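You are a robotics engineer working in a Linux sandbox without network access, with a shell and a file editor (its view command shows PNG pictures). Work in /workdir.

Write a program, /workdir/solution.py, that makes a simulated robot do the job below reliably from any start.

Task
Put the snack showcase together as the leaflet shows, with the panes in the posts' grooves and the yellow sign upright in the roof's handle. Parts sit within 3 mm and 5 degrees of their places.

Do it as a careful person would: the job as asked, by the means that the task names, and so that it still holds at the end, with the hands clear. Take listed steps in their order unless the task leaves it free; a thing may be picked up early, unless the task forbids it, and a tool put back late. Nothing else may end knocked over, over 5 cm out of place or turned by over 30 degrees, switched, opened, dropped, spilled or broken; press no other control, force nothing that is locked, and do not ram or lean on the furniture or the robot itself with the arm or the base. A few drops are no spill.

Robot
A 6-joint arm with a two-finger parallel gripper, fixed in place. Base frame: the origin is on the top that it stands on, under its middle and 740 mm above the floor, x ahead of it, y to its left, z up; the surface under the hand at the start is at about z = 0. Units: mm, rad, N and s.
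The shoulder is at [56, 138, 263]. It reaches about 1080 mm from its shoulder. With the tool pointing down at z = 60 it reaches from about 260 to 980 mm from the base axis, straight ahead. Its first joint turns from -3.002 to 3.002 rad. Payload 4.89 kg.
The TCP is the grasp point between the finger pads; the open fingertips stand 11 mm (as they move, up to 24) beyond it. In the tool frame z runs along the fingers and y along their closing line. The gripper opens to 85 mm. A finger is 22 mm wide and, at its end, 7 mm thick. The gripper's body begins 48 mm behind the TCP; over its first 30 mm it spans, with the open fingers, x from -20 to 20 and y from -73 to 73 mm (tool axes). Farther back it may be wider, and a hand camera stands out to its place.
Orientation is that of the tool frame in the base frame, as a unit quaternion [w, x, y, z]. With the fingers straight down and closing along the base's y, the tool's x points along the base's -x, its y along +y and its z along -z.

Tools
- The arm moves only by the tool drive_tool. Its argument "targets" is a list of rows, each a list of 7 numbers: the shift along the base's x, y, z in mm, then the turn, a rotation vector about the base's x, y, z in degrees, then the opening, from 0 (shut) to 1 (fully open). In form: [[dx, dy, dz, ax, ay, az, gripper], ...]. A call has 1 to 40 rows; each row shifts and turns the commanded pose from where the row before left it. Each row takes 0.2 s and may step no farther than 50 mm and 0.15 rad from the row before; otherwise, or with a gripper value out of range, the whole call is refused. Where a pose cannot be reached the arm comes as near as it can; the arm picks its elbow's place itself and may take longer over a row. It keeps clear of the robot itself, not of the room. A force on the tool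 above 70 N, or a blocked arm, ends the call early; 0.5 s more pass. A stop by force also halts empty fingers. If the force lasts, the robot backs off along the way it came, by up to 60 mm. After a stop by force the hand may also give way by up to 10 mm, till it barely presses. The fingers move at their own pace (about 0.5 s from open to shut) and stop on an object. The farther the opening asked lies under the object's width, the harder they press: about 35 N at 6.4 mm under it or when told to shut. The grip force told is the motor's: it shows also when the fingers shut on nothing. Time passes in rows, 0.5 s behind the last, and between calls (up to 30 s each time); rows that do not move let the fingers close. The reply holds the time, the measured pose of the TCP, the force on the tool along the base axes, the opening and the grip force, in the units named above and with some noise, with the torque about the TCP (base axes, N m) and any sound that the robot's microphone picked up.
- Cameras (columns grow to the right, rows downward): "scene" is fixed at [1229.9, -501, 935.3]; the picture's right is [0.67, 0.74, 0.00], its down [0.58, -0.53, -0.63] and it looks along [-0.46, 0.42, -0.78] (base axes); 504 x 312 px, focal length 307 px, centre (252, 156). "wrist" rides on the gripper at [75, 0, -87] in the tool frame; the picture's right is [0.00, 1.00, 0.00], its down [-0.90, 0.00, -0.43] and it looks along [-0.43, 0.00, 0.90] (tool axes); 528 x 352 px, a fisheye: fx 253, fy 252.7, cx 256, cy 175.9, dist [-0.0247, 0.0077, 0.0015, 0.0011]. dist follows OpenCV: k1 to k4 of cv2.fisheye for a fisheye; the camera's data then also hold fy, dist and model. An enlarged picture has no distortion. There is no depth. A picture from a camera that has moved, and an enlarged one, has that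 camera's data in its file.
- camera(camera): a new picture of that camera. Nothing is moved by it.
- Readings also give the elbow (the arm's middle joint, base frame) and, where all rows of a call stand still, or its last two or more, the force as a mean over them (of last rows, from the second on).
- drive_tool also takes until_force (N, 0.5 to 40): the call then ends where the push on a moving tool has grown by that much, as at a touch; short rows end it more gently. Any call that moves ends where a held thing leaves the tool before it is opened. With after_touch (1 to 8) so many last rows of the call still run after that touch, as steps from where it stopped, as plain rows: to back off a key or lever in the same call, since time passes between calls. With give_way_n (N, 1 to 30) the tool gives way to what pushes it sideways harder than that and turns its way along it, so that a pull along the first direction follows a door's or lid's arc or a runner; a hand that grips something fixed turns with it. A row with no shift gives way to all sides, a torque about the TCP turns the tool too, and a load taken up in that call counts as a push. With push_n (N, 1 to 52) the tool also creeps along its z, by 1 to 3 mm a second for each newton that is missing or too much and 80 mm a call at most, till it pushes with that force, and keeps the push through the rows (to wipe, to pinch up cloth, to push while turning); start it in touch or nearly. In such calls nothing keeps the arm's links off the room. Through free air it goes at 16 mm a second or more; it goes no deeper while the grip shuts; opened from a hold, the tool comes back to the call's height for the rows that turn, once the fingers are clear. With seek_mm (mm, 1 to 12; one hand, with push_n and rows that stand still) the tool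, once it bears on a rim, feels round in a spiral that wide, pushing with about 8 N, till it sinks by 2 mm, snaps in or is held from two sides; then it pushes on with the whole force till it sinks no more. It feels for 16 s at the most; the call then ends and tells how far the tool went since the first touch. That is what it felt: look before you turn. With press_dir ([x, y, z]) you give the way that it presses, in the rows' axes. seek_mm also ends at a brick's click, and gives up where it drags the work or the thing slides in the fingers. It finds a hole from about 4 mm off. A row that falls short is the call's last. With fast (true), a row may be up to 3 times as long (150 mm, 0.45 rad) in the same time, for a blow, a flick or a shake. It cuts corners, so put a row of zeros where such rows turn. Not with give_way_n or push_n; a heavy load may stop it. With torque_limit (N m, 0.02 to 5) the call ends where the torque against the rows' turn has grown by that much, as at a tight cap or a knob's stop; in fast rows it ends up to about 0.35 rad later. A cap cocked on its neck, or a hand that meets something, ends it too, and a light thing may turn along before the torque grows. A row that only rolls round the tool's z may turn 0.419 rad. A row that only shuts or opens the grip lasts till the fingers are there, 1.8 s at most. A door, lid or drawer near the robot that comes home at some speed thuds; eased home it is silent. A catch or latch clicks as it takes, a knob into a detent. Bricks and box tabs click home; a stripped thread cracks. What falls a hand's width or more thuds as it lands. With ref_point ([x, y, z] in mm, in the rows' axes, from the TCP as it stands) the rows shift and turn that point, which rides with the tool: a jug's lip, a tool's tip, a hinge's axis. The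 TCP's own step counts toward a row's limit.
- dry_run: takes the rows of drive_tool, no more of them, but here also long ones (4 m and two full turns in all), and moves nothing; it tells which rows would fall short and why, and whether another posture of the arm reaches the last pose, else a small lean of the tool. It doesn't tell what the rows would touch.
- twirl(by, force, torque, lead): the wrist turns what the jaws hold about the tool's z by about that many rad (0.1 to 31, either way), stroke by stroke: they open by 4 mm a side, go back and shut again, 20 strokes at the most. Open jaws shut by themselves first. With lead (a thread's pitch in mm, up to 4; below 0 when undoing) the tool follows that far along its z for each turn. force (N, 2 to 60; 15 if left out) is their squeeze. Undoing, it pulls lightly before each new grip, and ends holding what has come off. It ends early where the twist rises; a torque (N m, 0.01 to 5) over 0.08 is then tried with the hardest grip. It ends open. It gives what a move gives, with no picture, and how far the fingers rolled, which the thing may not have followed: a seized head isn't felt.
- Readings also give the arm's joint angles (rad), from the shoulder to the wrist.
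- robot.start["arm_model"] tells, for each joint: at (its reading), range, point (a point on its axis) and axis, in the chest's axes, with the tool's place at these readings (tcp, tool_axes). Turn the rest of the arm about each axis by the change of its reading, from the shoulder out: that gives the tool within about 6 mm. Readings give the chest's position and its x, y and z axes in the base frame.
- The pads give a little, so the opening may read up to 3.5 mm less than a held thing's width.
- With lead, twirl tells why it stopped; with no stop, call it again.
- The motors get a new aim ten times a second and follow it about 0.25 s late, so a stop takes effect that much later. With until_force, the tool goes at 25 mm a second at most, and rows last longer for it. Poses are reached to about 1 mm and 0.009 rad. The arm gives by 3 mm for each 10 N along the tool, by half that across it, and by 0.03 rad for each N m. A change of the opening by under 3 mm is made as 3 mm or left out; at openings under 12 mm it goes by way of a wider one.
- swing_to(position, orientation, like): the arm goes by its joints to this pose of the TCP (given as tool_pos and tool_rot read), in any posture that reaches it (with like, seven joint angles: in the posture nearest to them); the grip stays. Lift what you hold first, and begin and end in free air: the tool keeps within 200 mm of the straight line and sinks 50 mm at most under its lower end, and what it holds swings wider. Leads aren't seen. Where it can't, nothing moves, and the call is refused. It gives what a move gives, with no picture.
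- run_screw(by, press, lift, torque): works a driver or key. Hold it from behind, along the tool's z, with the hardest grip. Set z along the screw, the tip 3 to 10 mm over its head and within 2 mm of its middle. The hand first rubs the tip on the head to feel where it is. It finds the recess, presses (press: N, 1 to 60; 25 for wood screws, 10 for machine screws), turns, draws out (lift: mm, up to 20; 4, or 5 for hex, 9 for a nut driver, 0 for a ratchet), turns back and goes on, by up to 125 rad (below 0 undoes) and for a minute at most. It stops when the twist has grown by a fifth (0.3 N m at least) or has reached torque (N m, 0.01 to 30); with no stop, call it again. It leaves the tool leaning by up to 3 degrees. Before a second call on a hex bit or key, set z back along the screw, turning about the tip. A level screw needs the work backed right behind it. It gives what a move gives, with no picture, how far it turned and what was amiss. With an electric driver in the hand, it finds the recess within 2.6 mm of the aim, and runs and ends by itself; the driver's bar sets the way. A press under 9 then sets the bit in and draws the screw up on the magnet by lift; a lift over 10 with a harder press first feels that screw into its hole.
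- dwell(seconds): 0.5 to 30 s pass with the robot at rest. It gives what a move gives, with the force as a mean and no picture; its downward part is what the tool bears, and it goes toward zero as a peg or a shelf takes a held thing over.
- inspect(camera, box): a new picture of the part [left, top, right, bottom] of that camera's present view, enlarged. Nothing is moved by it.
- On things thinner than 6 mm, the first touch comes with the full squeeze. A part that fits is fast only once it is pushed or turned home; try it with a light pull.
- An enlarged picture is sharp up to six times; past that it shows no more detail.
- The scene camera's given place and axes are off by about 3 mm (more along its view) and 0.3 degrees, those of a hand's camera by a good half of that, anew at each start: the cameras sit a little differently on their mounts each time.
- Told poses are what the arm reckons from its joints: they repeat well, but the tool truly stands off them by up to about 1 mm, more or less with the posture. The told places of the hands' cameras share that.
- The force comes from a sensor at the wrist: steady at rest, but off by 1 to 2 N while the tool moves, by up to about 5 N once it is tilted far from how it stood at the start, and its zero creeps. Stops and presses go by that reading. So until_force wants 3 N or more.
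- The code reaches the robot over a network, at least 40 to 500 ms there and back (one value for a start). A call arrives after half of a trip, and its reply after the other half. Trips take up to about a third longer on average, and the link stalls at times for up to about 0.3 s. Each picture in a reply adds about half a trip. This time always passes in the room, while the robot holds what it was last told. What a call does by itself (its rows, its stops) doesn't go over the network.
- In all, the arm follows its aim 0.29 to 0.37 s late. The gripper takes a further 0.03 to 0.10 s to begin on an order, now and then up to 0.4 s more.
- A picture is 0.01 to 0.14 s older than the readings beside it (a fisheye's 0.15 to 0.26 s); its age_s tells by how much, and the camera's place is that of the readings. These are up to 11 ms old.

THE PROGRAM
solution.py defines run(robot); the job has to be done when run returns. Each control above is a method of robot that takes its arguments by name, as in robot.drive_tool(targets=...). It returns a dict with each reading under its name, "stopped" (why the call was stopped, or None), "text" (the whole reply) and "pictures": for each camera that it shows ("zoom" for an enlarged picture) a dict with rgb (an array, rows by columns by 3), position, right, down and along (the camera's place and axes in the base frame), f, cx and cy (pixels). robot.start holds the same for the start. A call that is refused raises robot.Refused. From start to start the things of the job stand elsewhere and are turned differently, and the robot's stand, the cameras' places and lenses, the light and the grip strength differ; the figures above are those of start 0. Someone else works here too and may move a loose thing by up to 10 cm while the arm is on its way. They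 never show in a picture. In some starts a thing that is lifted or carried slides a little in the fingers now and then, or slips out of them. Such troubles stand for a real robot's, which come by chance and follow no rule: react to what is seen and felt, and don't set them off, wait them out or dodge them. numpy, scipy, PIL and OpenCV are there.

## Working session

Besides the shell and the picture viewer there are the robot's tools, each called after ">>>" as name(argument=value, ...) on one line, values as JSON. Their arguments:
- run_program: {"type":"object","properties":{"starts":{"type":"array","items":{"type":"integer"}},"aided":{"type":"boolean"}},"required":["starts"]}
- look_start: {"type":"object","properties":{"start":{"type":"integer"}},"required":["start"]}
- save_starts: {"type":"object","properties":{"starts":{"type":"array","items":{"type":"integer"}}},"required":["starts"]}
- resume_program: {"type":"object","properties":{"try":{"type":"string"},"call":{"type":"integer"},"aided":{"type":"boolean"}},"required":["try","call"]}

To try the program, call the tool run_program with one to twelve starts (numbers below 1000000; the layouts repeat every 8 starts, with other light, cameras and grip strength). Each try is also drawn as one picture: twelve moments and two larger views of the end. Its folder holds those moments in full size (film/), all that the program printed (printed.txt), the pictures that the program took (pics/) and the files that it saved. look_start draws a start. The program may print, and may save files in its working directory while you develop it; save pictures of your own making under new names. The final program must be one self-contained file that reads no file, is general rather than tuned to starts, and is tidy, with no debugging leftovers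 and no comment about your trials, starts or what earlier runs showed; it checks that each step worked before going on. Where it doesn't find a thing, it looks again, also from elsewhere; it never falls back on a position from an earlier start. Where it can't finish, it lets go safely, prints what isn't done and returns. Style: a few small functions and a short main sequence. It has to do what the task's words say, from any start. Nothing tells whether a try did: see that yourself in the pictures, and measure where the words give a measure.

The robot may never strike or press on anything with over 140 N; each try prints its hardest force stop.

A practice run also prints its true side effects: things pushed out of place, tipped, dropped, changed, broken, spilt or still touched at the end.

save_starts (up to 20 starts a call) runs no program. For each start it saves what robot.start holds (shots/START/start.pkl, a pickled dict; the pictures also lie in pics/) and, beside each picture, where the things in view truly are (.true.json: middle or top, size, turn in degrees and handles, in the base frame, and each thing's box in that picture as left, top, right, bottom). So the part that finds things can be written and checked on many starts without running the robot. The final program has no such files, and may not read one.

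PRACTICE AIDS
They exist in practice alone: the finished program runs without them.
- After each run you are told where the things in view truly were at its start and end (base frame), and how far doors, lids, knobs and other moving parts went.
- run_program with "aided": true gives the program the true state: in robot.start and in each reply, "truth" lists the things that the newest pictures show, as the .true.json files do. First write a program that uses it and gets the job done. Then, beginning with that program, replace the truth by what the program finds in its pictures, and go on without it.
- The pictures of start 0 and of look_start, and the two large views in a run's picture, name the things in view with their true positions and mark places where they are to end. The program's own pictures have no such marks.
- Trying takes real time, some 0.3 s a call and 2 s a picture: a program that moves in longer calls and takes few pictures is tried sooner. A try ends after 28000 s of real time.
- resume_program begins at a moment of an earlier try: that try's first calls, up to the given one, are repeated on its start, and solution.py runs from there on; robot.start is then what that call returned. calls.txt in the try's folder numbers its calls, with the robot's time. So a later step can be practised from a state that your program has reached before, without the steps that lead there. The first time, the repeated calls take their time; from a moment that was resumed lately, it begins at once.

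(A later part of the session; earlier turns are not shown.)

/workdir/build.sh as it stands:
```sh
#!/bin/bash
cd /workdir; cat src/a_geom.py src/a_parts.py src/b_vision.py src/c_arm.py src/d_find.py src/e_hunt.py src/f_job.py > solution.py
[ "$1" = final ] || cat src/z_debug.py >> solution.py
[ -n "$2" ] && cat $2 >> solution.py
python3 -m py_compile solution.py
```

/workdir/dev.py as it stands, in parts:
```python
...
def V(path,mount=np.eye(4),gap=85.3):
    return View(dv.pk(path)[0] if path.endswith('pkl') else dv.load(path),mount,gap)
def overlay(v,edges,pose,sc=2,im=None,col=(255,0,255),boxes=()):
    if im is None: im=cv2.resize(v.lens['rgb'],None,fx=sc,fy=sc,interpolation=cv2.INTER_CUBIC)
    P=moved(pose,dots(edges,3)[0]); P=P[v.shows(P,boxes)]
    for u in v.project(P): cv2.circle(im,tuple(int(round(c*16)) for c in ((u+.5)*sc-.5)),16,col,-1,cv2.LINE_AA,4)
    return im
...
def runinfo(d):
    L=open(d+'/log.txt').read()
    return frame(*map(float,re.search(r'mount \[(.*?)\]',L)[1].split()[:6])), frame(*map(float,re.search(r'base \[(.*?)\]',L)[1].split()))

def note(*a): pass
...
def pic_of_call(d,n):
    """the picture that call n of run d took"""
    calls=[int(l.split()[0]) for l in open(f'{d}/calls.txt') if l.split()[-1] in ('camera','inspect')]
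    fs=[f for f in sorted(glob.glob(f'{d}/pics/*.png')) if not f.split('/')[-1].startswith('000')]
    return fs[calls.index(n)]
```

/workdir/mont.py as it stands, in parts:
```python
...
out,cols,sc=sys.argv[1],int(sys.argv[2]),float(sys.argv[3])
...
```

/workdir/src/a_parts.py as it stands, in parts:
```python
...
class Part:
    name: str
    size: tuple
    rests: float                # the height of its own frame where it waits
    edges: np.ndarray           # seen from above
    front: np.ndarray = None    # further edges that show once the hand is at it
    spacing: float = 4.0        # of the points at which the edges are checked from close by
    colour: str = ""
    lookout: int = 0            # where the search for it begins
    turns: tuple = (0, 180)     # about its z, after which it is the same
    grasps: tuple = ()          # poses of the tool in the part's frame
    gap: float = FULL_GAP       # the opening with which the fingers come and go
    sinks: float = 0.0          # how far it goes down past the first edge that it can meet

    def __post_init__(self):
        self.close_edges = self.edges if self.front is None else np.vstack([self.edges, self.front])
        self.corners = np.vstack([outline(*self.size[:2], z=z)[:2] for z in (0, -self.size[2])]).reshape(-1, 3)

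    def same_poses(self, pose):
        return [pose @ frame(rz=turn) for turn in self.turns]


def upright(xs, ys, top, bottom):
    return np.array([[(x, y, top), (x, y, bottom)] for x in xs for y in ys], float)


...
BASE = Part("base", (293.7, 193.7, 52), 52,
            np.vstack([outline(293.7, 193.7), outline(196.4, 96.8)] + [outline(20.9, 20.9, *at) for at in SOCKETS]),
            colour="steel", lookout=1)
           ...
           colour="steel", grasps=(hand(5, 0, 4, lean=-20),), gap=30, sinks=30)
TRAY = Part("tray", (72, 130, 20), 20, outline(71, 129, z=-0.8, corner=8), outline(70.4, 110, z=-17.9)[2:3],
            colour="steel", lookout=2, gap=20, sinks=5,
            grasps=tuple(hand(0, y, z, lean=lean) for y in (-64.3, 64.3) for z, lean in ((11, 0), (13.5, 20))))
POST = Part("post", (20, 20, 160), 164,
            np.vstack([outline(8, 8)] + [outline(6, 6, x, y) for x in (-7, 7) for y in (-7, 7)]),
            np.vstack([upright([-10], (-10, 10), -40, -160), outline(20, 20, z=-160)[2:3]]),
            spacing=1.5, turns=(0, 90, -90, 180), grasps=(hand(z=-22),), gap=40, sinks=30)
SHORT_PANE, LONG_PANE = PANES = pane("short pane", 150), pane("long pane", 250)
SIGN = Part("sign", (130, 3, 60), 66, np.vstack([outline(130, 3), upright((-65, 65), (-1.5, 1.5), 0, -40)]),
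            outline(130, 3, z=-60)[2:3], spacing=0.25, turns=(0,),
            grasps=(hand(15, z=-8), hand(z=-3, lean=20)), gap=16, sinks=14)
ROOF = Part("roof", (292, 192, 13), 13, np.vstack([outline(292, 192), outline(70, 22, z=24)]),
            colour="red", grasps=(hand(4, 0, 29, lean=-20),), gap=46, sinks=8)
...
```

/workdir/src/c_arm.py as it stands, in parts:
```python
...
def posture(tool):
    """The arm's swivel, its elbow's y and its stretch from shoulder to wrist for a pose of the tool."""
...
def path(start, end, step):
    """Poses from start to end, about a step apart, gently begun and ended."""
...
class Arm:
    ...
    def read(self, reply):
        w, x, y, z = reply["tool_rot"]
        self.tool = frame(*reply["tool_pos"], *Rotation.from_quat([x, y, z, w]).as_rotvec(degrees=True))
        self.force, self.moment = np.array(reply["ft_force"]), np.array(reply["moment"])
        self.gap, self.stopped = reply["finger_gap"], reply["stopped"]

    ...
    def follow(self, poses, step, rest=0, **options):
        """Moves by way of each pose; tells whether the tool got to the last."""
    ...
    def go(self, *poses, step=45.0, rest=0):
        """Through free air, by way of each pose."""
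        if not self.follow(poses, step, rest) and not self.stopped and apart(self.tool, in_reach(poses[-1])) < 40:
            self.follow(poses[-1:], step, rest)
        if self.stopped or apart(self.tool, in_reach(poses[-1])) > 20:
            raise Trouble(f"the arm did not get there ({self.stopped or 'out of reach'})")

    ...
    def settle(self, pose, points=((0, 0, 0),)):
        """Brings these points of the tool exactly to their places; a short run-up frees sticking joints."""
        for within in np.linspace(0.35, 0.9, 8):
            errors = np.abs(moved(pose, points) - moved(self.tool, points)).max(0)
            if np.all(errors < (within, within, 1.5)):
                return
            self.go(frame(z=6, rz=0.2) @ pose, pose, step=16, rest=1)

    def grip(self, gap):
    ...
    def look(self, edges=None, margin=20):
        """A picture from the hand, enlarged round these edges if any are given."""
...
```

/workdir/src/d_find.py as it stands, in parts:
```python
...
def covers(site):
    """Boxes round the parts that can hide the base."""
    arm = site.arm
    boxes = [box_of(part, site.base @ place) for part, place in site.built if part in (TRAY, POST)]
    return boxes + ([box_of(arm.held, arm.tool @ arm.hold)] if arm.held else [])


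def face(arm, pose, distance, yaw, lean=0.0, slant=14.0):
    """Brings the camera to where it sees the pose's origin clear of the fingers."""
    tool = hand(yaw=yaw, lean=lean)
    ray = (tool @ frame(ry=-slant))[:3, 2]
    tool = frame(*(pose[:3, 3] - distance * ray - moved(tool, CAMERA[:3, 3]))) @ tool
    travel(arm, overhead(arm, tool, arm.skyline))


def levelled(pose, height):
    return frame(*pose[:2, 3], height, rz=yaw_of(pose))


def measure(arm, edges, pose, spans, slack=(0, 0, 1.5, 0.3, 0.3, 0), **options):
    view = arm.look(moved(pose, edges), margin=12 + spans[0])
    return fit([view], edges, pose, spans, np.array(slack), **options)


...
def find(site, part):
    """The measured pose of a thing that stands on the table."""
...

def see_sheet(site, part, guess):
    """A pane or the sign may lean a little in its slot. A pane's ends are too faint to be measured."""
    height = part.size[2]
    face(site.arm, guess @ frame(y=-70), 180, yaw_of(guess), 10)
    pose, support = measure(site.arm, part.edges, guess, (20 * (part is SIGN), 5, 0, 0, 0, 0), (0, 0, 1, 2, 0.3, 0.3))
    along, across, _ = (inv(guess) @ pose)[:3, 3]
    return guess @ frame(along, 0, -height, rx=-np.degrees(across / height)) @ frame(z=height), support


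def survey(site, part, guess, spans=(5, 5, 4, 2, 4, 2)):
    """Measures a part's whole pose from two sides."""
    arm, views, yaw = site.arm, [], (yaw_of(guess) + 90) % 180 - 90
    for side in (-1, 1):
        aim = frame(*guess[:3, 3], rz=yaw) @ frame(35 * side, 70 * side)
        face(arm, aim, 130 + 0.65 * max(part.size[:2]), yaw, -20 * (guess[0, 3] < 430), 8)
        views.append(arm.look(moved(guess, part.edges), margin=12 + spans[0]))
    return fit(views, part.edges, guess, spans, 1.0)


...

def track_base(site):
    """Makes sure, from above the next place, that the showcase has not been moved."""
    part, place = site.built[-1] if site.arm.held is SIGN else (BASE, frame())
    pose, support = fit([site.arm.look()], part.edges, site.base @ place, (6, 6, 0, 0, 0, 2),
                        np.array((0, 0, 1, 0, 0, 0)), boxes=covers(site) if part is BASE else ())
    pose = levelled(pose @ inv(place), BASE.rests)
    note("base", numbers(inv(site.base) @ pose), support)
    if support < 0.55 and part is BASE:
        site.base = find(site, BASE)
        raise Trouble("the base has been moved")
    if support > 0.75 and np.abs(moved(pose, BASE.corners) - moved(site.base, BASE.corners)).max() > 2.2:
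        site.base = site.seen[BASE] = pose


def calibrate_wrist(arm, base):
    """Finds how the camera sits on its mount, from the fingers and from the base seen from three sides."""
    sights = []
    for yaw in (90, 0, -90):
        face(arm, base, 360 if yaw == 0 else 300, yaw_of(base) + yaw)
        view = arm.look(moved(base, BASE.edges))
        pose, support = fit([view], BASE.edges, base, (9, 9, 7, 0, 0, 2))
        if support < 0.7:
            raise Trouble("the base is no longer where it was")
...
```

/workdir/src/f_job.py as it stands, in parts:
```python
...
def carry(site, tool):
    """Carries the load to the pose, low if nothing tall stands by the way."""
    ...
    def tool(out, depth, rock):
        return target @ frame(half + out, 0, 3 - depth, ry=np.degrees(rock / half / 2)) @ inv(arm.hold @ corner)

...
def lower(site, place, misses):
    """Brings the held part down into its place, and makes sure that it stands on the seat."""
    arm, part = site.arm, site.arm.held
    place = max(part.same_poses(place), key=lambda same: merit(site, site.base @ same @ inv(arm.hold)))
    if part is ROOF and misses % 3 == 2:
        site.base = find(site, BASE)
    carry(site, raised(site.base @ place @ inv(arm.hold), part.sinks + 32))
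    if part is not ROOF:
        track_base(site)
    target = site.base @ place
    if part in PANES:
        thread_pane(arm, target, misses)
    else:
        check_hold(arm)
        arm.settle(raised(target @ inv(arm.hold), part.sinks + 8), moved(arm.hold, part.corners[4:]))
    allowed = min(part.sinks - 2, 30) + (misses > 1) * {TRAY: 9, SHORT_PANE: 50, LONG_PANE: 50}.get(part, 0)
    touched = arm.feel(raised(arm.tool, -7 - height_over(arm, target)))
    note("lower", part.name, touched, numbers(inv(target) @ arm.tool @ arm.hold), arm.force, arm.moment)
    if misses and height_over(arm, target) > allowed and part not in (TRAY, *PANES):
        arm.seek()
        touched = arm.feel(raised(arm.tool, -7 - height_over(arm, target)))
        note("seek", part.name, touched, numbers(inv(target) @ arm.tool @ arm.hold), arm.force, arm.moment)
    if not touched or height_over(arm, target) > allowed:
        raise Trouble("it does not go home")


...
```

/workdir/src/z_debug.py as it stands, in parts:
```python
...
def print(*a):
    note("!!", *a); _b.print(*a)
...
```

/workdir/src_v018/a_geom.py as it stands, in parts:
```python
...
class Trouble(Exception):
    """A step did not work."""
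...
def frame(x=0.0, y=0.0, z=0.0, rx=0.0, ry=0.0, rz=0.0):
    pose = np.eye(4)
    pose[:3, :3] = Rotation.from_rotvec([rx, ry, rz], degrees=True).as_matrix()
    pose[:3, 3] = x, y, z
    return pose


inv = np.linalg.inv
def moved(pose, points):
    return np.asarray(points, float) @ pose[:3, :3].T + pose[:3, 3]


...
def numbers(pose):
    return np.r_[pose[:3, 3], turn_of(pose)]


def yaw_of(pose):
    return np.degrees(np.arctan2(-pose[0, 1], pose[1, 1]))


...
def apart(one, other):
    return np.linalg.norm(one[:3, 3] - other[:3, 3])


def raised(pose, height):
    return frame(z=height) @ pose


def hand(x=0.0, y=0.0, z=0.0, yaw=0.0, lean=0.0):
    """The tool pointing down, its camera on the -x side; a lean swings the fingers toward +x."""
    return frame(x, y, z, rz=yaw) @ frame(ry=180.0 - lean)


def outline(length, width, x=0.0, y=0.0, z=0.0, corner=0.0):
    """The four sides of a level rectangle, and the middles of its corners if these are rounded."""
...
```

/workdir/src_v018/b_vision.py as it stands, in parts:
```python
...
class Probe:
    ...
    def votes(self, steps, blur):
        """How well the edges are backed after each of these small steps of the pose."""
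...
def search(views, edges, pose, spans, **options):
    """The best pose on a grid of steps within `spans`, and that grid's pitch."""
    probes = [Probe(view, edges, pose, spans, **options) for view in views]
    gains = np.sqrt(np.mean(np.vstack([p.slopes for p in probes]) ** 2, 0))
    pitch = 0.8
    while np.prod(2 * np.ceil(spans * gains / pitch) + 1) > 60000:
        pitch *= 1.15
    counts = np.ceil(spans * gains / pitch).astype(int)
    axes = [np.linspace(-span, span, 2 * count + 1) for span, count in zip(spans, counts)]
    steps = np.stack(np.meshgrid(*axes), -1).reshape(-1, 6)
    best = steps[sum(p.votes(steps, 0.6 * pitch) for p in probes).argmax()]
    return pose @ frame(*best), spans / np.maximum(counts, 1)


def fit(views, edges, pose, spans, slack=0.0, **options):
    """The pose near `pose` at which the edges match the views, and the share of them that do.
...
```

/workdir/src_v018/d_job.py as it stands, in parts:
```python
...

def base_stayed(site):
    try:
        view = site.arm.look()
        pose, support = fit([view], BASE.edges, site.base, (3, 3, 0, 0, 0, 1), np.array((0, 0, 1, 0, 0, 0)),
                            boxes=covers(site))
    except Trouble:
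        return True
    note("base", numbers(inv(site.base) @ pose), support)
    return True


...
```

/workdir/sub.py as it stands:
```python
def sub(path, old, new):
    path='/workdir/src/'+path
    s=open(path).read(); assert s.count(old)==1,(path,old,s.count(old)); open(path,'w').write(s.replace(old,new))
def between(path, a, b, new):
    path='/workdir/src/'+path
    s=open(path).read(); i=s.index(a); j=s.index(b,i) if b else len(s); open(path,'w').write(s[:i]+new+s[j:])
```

```bash
cd /workdir && python3 - <<'EOF'
import sys; sys.path.insert(0,'/workdir')
from sub import *
# search prefers small steps where the view says nothing
sub('b_vision.py','''    best = steps[sum(p.votes(steps, 0.6 * pitch) for p in probes).argmax()]
''','''    best = steps[np.argmax(sum(p.votes(steps, 0.6 * pitch) for p in probes) - 0.3 * steps ** 2 @ (spans + 1e-3) ** -2)]
''')
sub('a_parts.py','''    front: np.ndarray = None    # further edges that show once the hand is at it
''','''    close_edges: np.ndarray = None    # seen once the hand is at it, if they are others
''')
sub('a_parts.py','''        self.close_edges = self.edges if self.front is None else np.vstack([self.edges, self.front])
''','''        self.close_edges = self.edges if self.close_edges is None else self.close_edges
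''')
sub('a_parts.py','''TRAY = Part("tray", (72, 130, 20), 20, outline(71, 129, z=-0.8, corner=8), outline(70.4, 110, z=-17.9)[2:3],
''','''TRAY_RIM = outline(71, 129, z=-0.8, corner=8)
TRAY = Part("tray", (72, 130, 20), 20, TRAY_RIM, np.vstack([TRAY_RIM, outline(70.4, 110, z=-17.9)[2:3]]),
''')
between('a_parts.py','POST = Part','            spacing=1.5','''POST = Part("post", (20, 20, 160), 164,
            np.vstack([outline(8, 8), upright([-10], (-10, 10), -40, -160), outline(20, 20, z=-160)[2:3]]
                      + [outline(6, 6, x, y) for x in (-7, 7) for y in (-7, 7)]),
''')
between('a_parts.py','SIGN = Part','            grasps=(hand(15','''SIGN = Part("sign", (130, 3, 60), 66, np.vstack([outline(130, 3), upright((-65, 65), [-1.5], 0, -40)]),
            np.vstack([outline(130, 3), upright([-65], (-1.5, 1.5), 0, -60), outline(130, 3, z=-60)[2:3]]),
            spacing=0.25, turns=(0,),
''')
sub('c_arm.py','''            self.go(frame(z=6, rz=0.2) @ pose, pose, step=16, rest=1)
''','''            self.follow([frame(z=6, rz=0.2) @ pose, pose], 16, rest=1, until_force=12)
            if self.stopped:
                raise Trouble("it met something on the way down")
''')
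between('d_find.py','def track_base','def calibrate_wrist','''def base_stayed(site):
    """Tells from above the next place whether the base is still where it was."""
    pose, support = fit([site.arm.look()], BASE.edges, site.base, (5, 5, 0, 0, 0, 2), np.array((0, 0, 1, 0, 0, 0)),
                        boxes=covers(site))
    note("base", numbers(inv(site.base) @ pose), support)
    return support > 0.55 and apart(levelled(pose, BASE.rests), site.base) < 2.2


''')
between('f_job.py','    if part is ROOF and misses','    target = site.base @ place\n    if part in PANES','''    carry(site, raised(site.base @ place @ inv(arm.hold), part.sinks + 32))
    if part is not SIGN and (misses % 3 == 2 if part is ROOF else not base_stayed(site)):
        site.base = find(site, BASE)
        note("rebase", numbers(site.base))
        carry(site, raised(site.base @ place @ inv(arm.hold), part.sinks + 32))
''')
between('d_find.py','def see_sheet','def survey','''def see_sheet(site, part, guess):
    """A pane or the sign may lean a little in its slot. A pane's ends are too faint to be measured."""
    height = part.size[2]
    for aside in (-70, -35, 60):
        face(site.arm, guess @ frame(y=aside), 180, yaw_of(guess), 10)
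        pose, support = measure(site.arm, part.edges, guess, (20 * (part is SIGN), 5, 0, 0, 0, 0), (0, 0, 1, 2, 0.3, 0.3))
        if support > 0.75:
            break
    along, across, _ = (inv(guess) @ pose)[:3, 3]
    return guess @ frame(along, 0, -height, rx=-np.degrees(across / height)) @ frame(z=height), support


''')
EOF
./build.sh dev; cat > tmp/t1.py <<'EOF'
exec(open('dev.py').read())
for d in sorted(glob.glob('runs/019_start*')):
    L=open(d+'/log.txt').read(); mount,base=runinfo(d)
    m=re.search(r'\[(\d+):\d+\] hold sign',L)
    if not m: continue
    g=re.findall(r'grasp sign \[.*?\] \[(.*?)\]',L)[-1]
    v=V(pic_of_call(d,int(m[1])),mount,2.8)
    hold=inv(SIGN.grasps[0]); edges=moved(hold,SIGN.close_edges)
    for dz,dx,ry in ((0,0,0),(-7,0,1.5)):
      e=moved(frame(dx,0,dz,ry=ry),edges); out=[]
      for slide, spans in ((0, (2, 0, 0, 0, 1, 0)), (9, (6, 0, 12, 0, 2, 0))):
        pose,s=fit([v],e,v.tool@frame(z=slide),spans,np.array((0, 0.3, 0.3, 0.7, 0, 0.5)),spacing=.25)
        out.append(f'{numbers(inv(v.tool)@pose)} {s:.2f}')
      print(d[-2:],*out)
    im=overlay(v,edges,v.tool,1)
    cv2.imwrite(f'tmp/s{d[-2:]}.png',im[:,:,::-1])
for x,l in ((247,-20),(247,-30),(262,-20),(257,-20)): print(x,l,posture(frame(x,-17,28,rz=-21)@hand(5,0,4,lean=l)))
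EOF
python3 tmp/t1.py; python3 mont.py tmp/m.png 3 1 tmp/s4[568].png
```

```text
45 [-0.06 -0.07 -0.05  0.47  0.19  0.13] 0.67 [-3.12 -0.11 -4.42  0.43 -2.03  0.15] 0.62
45 [-0.64 -0.19  0.04  0.43 -1.13  0.2 ] 0.65 [-1.02 -0.16  1.6   0.45 -4.71  0.16] 0.66
46 [-0.49  0.04 -0.06 -0.48 -1.76  0.03] 0.68 [-0.86  0.15 -7.57 -0.49 -4.88 -0.06] 0.69
46 [-1.26  0.2   0.05 -0.39 -3.04 -0.05] 0.68 [ 0.1  -0.1   8.1   0.44  1.96  0.  ] 0.98
47 [-2.39 -0.1  -0.07  0.71 -1.04 -0.04] 0.61 [-4.55 -0.13 -4.52  0.66 -3.   -0.  ] 0.55
47 [-0.35 -0.2   0.08  0.65 -2.47  0.01] 0.63 [-0.23 -0.22  3.12  0.68 -3.61  0.  ] 0.65
48 [-0.15 -0.03 -0.06  0.32 -1.8   0.04] 0.66 [-0.46 -0.12 -6.24  0.31 -3.32  0.11] 0.66
48 [ 0.01  0.04  0.06 -0.2   1.29 -0.15] 0.92 [ 0.36  0.15  7.21 -0.78  1.29  0.12] 0.99
49 [-0.54  0.11 -0.06 -0.74 -1.73  0.21] 0.69 [ -0.82   0.14 -10.62  -0.65  -7.08   0.15] 0.72
49 [-0.48  0.04  0.06  0.09  0.51  0.13] 0.83 [-0.24 -0.02  6.6   0.26  0.51  0.17] 1.00
51 [-0.43 -0.01 -0.05  0.68 -1.32  0.1 ] 0.62 [-0.85 -0.11 -6.69  0.65 -3.19  0.22] 0.63
51 [-1.18 -0.19  0.06  0.63 -2.5   0.21] 0.64 [-1.2  -0.18  1.65  0.65 -3.43  0.19] 0.64
247 -20 (np.float64(-39.57732053814346), np.float64(106.3656382770584), np.float64(146.53005863549595))
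247 -30 (np.float64(-37.062699474282574), np.float64(110.12075126287813), np.float64(194.99610555328226))
262 -20 (np.float64(-37.407715576008655), np.float64(109.61792954127736), np.float64(163.22994325529515))
257 -20 (np.float64(-38.10327129583109), np.float64(108.59217117008693), np.float64(157.68756357811185))
```

View /workdir/tmp/m.png

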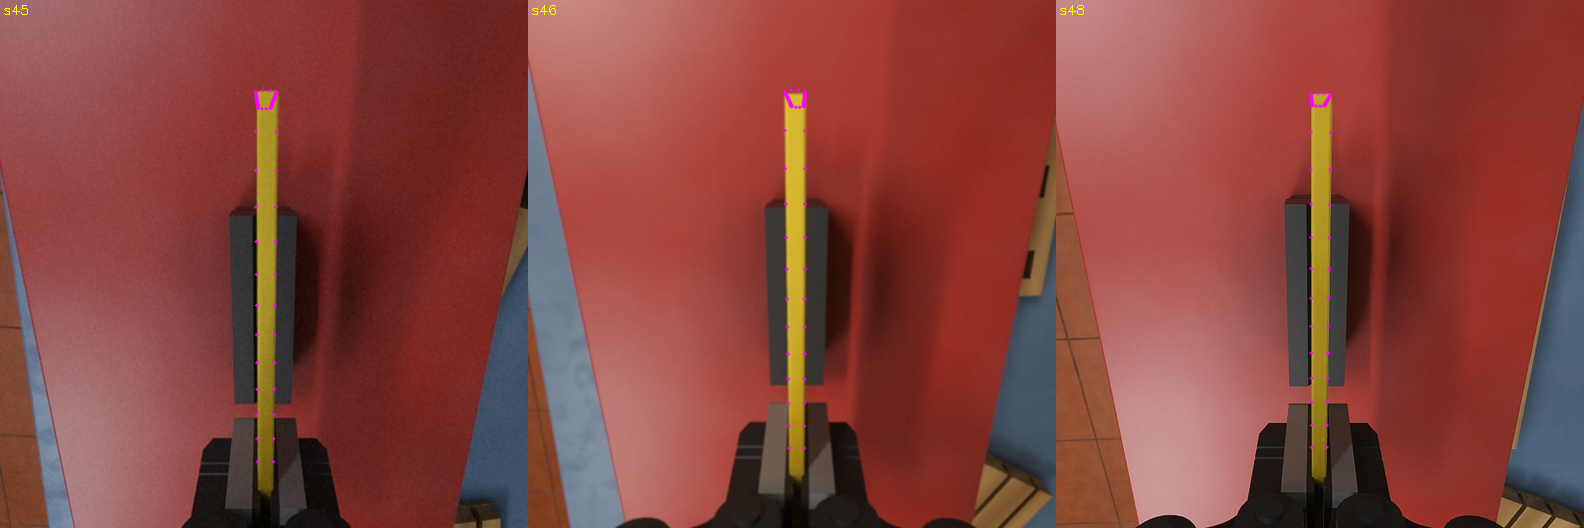

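```bash
cd /workdir && cat build.sh && wc -l src/*.py && cat src/a_geom.py src/a_parts.py
```

```text
#!/bin/bash
cd /workdir; cat src/a_geom.py src/a_parts.py src/b_vision.py src/c_arm.py src/d_find.py src/e_hunt.py src/f_job.py > solution.py
[ "$1" = final ] || cat src/z_debug.py >> solution.py
[ -n "$2" ] && cat $2 >> solution.py
python3 -m py_compile solution.py
   77 src/a_geom.py
   87 src/a_parts.py
  205 src/b_vision.py
  153 src/c_arm.py
  190 src/d_find.py
    6 src/e_hunt.py
  289 src/f_job.py
   42 src/z_debug.py
 1049 total
"""Builds the snack showcase in the leaflet's order: pan, trays, posts, panes, roof, sign.

Poses are 4x4 matrices in the robot's base frame (mm, degrees). A part's own frame lies in the
middle of its top, x along its length and z up.
"""
from dataclasses import dataclass, field

import cv2
import numpy as np
from scipy.ndimage import gaussian_filter1d, map_coordinates, maximum_filter1d
from scipy.optimize import least_squares
from scipy.spatial.transform import Rotation


class Trouble(Exception):
    """A step did not work."""


class Slip(Trouble):
    """The held part has left the fingers."""


# ---------------------------------------------------------------- poses

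def frame(x=0.0, y=0.0, z=0.0, rx=0.0, ry=0.0, rz=0.0):
    pose = np.eye(4)
    pose[:3, :3] = Rotation.from_rotvec([rx, ry, rz], degrees=True).as_matrix()
    pose[:3, 3] = x, y, z
    return pose


inv = np.linalg.inv


def moved(pose, points):
    return np.asarray(points, float) @ pose[:3, :3].T + pose[:3, 3]


def turn_of(pose):
    return Rotation.from_matrix(pose[:3, :3]).as_rotvec(degrees=True)


def numbers(pose):
    return np.r_[pose[:3, 3], turn_of(pose)]


def yaw_of(pose):
    return np.degrees(np.arctan2(-pose[0, 1], pose[1, 1]))


def tilt_of(pose):
    return np.degrees(np.arccos(np.clip(pose[2, 2], -1, 1)))


def apart(one, other):
    return np.linalg.norm(one[:3, 3] - other[:3, 3])


def raised(pose, height):
    return frame(z=height) @ pose


def hand(x=0.0, y=0.0, z=0.0, yaw=0.0, lean=0.0):
    """The tool pointing down, its camera on the -x side; a lean swings the fingers toward +x."""
    return frame(x, y, z, rz=yaw) @ frame(ry=180.0 - lean)


def outline(length, width, x=0.0, y=0.0, z=0.0, corner=0.0):
    """The four sides of a level rectangle, and the middles of its corners if these are rounded."""
    a, b = length / 2, width / 2
    sides = [[(-a + corner, s * b, 0), (a - corner, s * b, 0)] for s in (-1, 1)]
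    sides += [[(s * a, -b + corner, 0), (s * a, b - corner, 0)] for s in (-1, 1)]
    sides += [[(s * (a - 0.55 * corner), t * (b - 0.05 * corner), 0), (s * (a - 0.05 * corner), t * (b - 0.55 * corner), 0)]
              for s in (-1, 1) for t in (-1, 1) if corner]
    return np.array(sides) + (x, y, z)


# ---------------------------------------------------------------- the robot and the parts

CAMERA = frame(75, 0, -86.7, ry=-25.47) @ frame(rz=90)
FULL_GAP = 85.3
LONGEST_STRETCH = 806.0                  # from shoulder to wrist, with the elbow still a little bent
ELBOW_ROOM = 190.0                       # how far the elbow may swing out toward the wall on the left
PLATE_FRONT, PLATE_SIDE = 150.0, -215.0  # the robot's own foot plate overhangs the table up to here


@dataclass(eq=False)
class Part:
    name: str
    size: tuple
    rests: float                # the height of its own frame where it waits
    edges: np.ndarray           # seen from above
    close_edges: np.ndarray = None    # seen once the hand is at it, if they are others
    spacing: float = 4.0        # of the points at which the edges are checked from close by
    colour: str = ""
    lookout: int = 0            # where the search for it begins
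    turns: tuple = (0, 180)     # about its z, after which it is the same
    grasps: tuple = ()          # poses of the tool in the part's frame
    gap: float = FULL_GAP       # the opening with which the fingers come and go
    sinks: float = 0.0          # how far it goes down past the first edge that it can meet

    def __post_init__(self):
        self.close_edges = self.edges if self.close_edges is None else self.close_edges
        self.corners = np.vstack([outline(*self.size[:2], z=z)[:2] for z in (0, -self.size[2])]).reshape(-1, 3)

    def same_poses(self, pose):
        return [pose @ frame(rz=turn) for turn in self.turns]


def upright(xs, ys, top, bottom):
    return np.array([[(x, y, top), (x, y, bottom)] for x in xs for y in ys], float)


def pane(name, length):
    return Part(name, (length, 4, 127), 133, outline(length, 4)[:2],
                grasps=(hand(z=-15, lean=15), hand(-30, z=-5, lean=22)), gap=16, sinks=130)


SOCKETS = [(x, y) for y in (-80, 80) for x in (130, -130)]
FINGERS = np.array([edge for y in (-42.6, 42.6) for edge in (
    [(-11, y, -24), (-11, y, 6)], [(-8, y, 10.4), (8, y, 10.4)], [(11, y * 1.02, 10.4), (11, y * 1.16, 10.4)])])
HAND = np.vstack([outline(40, 146, z=-48), outline(30, 50, 80, z=-65), outline(80, 80, z=-120), outline(90, 90, z=-200)])

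BASE = Part("base", (293.7, 193.7, 52), 52,
            np.vstack([outline(293.7, 193.7), outline(196.4, 96.8)] + [outline(20.9, 20.9, *at) for at in SOCKETS]),
            colour="steel", lookout=1)
BLOCK = Part("post block", (230, 44, 24), 24, outline(230, 44), colour="wood", lookout=1)
RACK = Part("pane rack", (140, 170, 26), 26,
            np.vstack([outline(140, 170)] + [outline(140, 4.8, y=y)[:2] for y in range(-66, 67, 33)]),
            colour="wood", lookout=2)
PAN = Part("water pan", (190, 90, 28), 28, outline(190, 90, z=-6, corner=8),
           colour="steel", grasps=(hand(5, 0, 4, lean=-20),), gap=30, sinks=30)
TRAY_RIM = outline(71, 129, z=-0.8, corner=8)
TRAY = Part("tray", (72, 130, 20), 20, TRAY_RIM, np.vstack([TRAY_RIM, outline(70.4, 110, z=-17.9)[2:3]]),
            colour="steel", lookout=2, gap=20, sinks=5,
            grasps=tuple(hand(0, y, z, lean=lean) for y in (-64.3, 64.3) for z, lean in ((11, 0), (13.5, 20))))
POST = Part("post", (20, 20, 160), 164,
            np.vstack([outline(8, 8), upright([-10], (-10, 10), -40, -160), outline(20, 20, z=-160)[2:3]]
                      + [outline(6, 6, x, y) for x in (-7, 7) for y in (-7, 7)]),
            spacing=1.5, turns=(0, 90, -90, 180), grasps=(hand(z=-22),), gap=40, sinks=30)
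SHORT_PANE, LONG_PANE = PANES = pane("short pane", 150), pane("long pane", 250)
SIGN = Part("sign", (130, 3, 60), 66, np.vstack([outline(130, 3), upright((-65, 65), [-1.5], 0, -40)]),
            np.vstack([outline(130, 3), upright([-65], (-1.5, 1.5), 0, -60), outline(130, 3, z=-60)[2:3]]),
            spacing=0.25, turns=(0,),
            grasps=(hand(15, z=-8), hand(z=-3, lean=20)), gap=16, sinks=14)
ROOF = Part("roof", (292, 192, 13), 13, np.vstack([outline(292, 192), outline(70, 22, z=24)]),
            colour="red", grasps=(hand(4, 0, 29, lean=-20),), gap=46, sinks=8)
SHEETS = (*PANES, SIGN)
HOLDERS = {POST: (BLOCK, [frame(x, 0, 140) for x in (90, 30, -30, -90)]),
           SHORT_PANE: (RACK, [frame(0, y, 107) for y in (-33, 0)]),
           LONG_PANE: (RACK, [frame(0, y, 107) for y in (33, 66)]),
           SIGN: (RACK, [frame(0, -66, 40)])}
TRAY_TOPS = 72.0

# Each part with its place in the base's frame.
PLAN = [(PAN, frame(z=-2)),
        *[(TRAY, frame(x, 0, 20)) for x in (0, -79, 79)],
        *[(POST, frame(x, y, 130)) for x, y in SOCKETS],
        *[(SHORT_PANE, frame(x, 0, 127, rz=90)) for x in (-130, 130)],
        *[(LONG_PANE, frame(0, y, 127)) for y in (80, -80)],
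        (ROOF, frame(z=133)),
        (SIGN, frame(z=206))]
```

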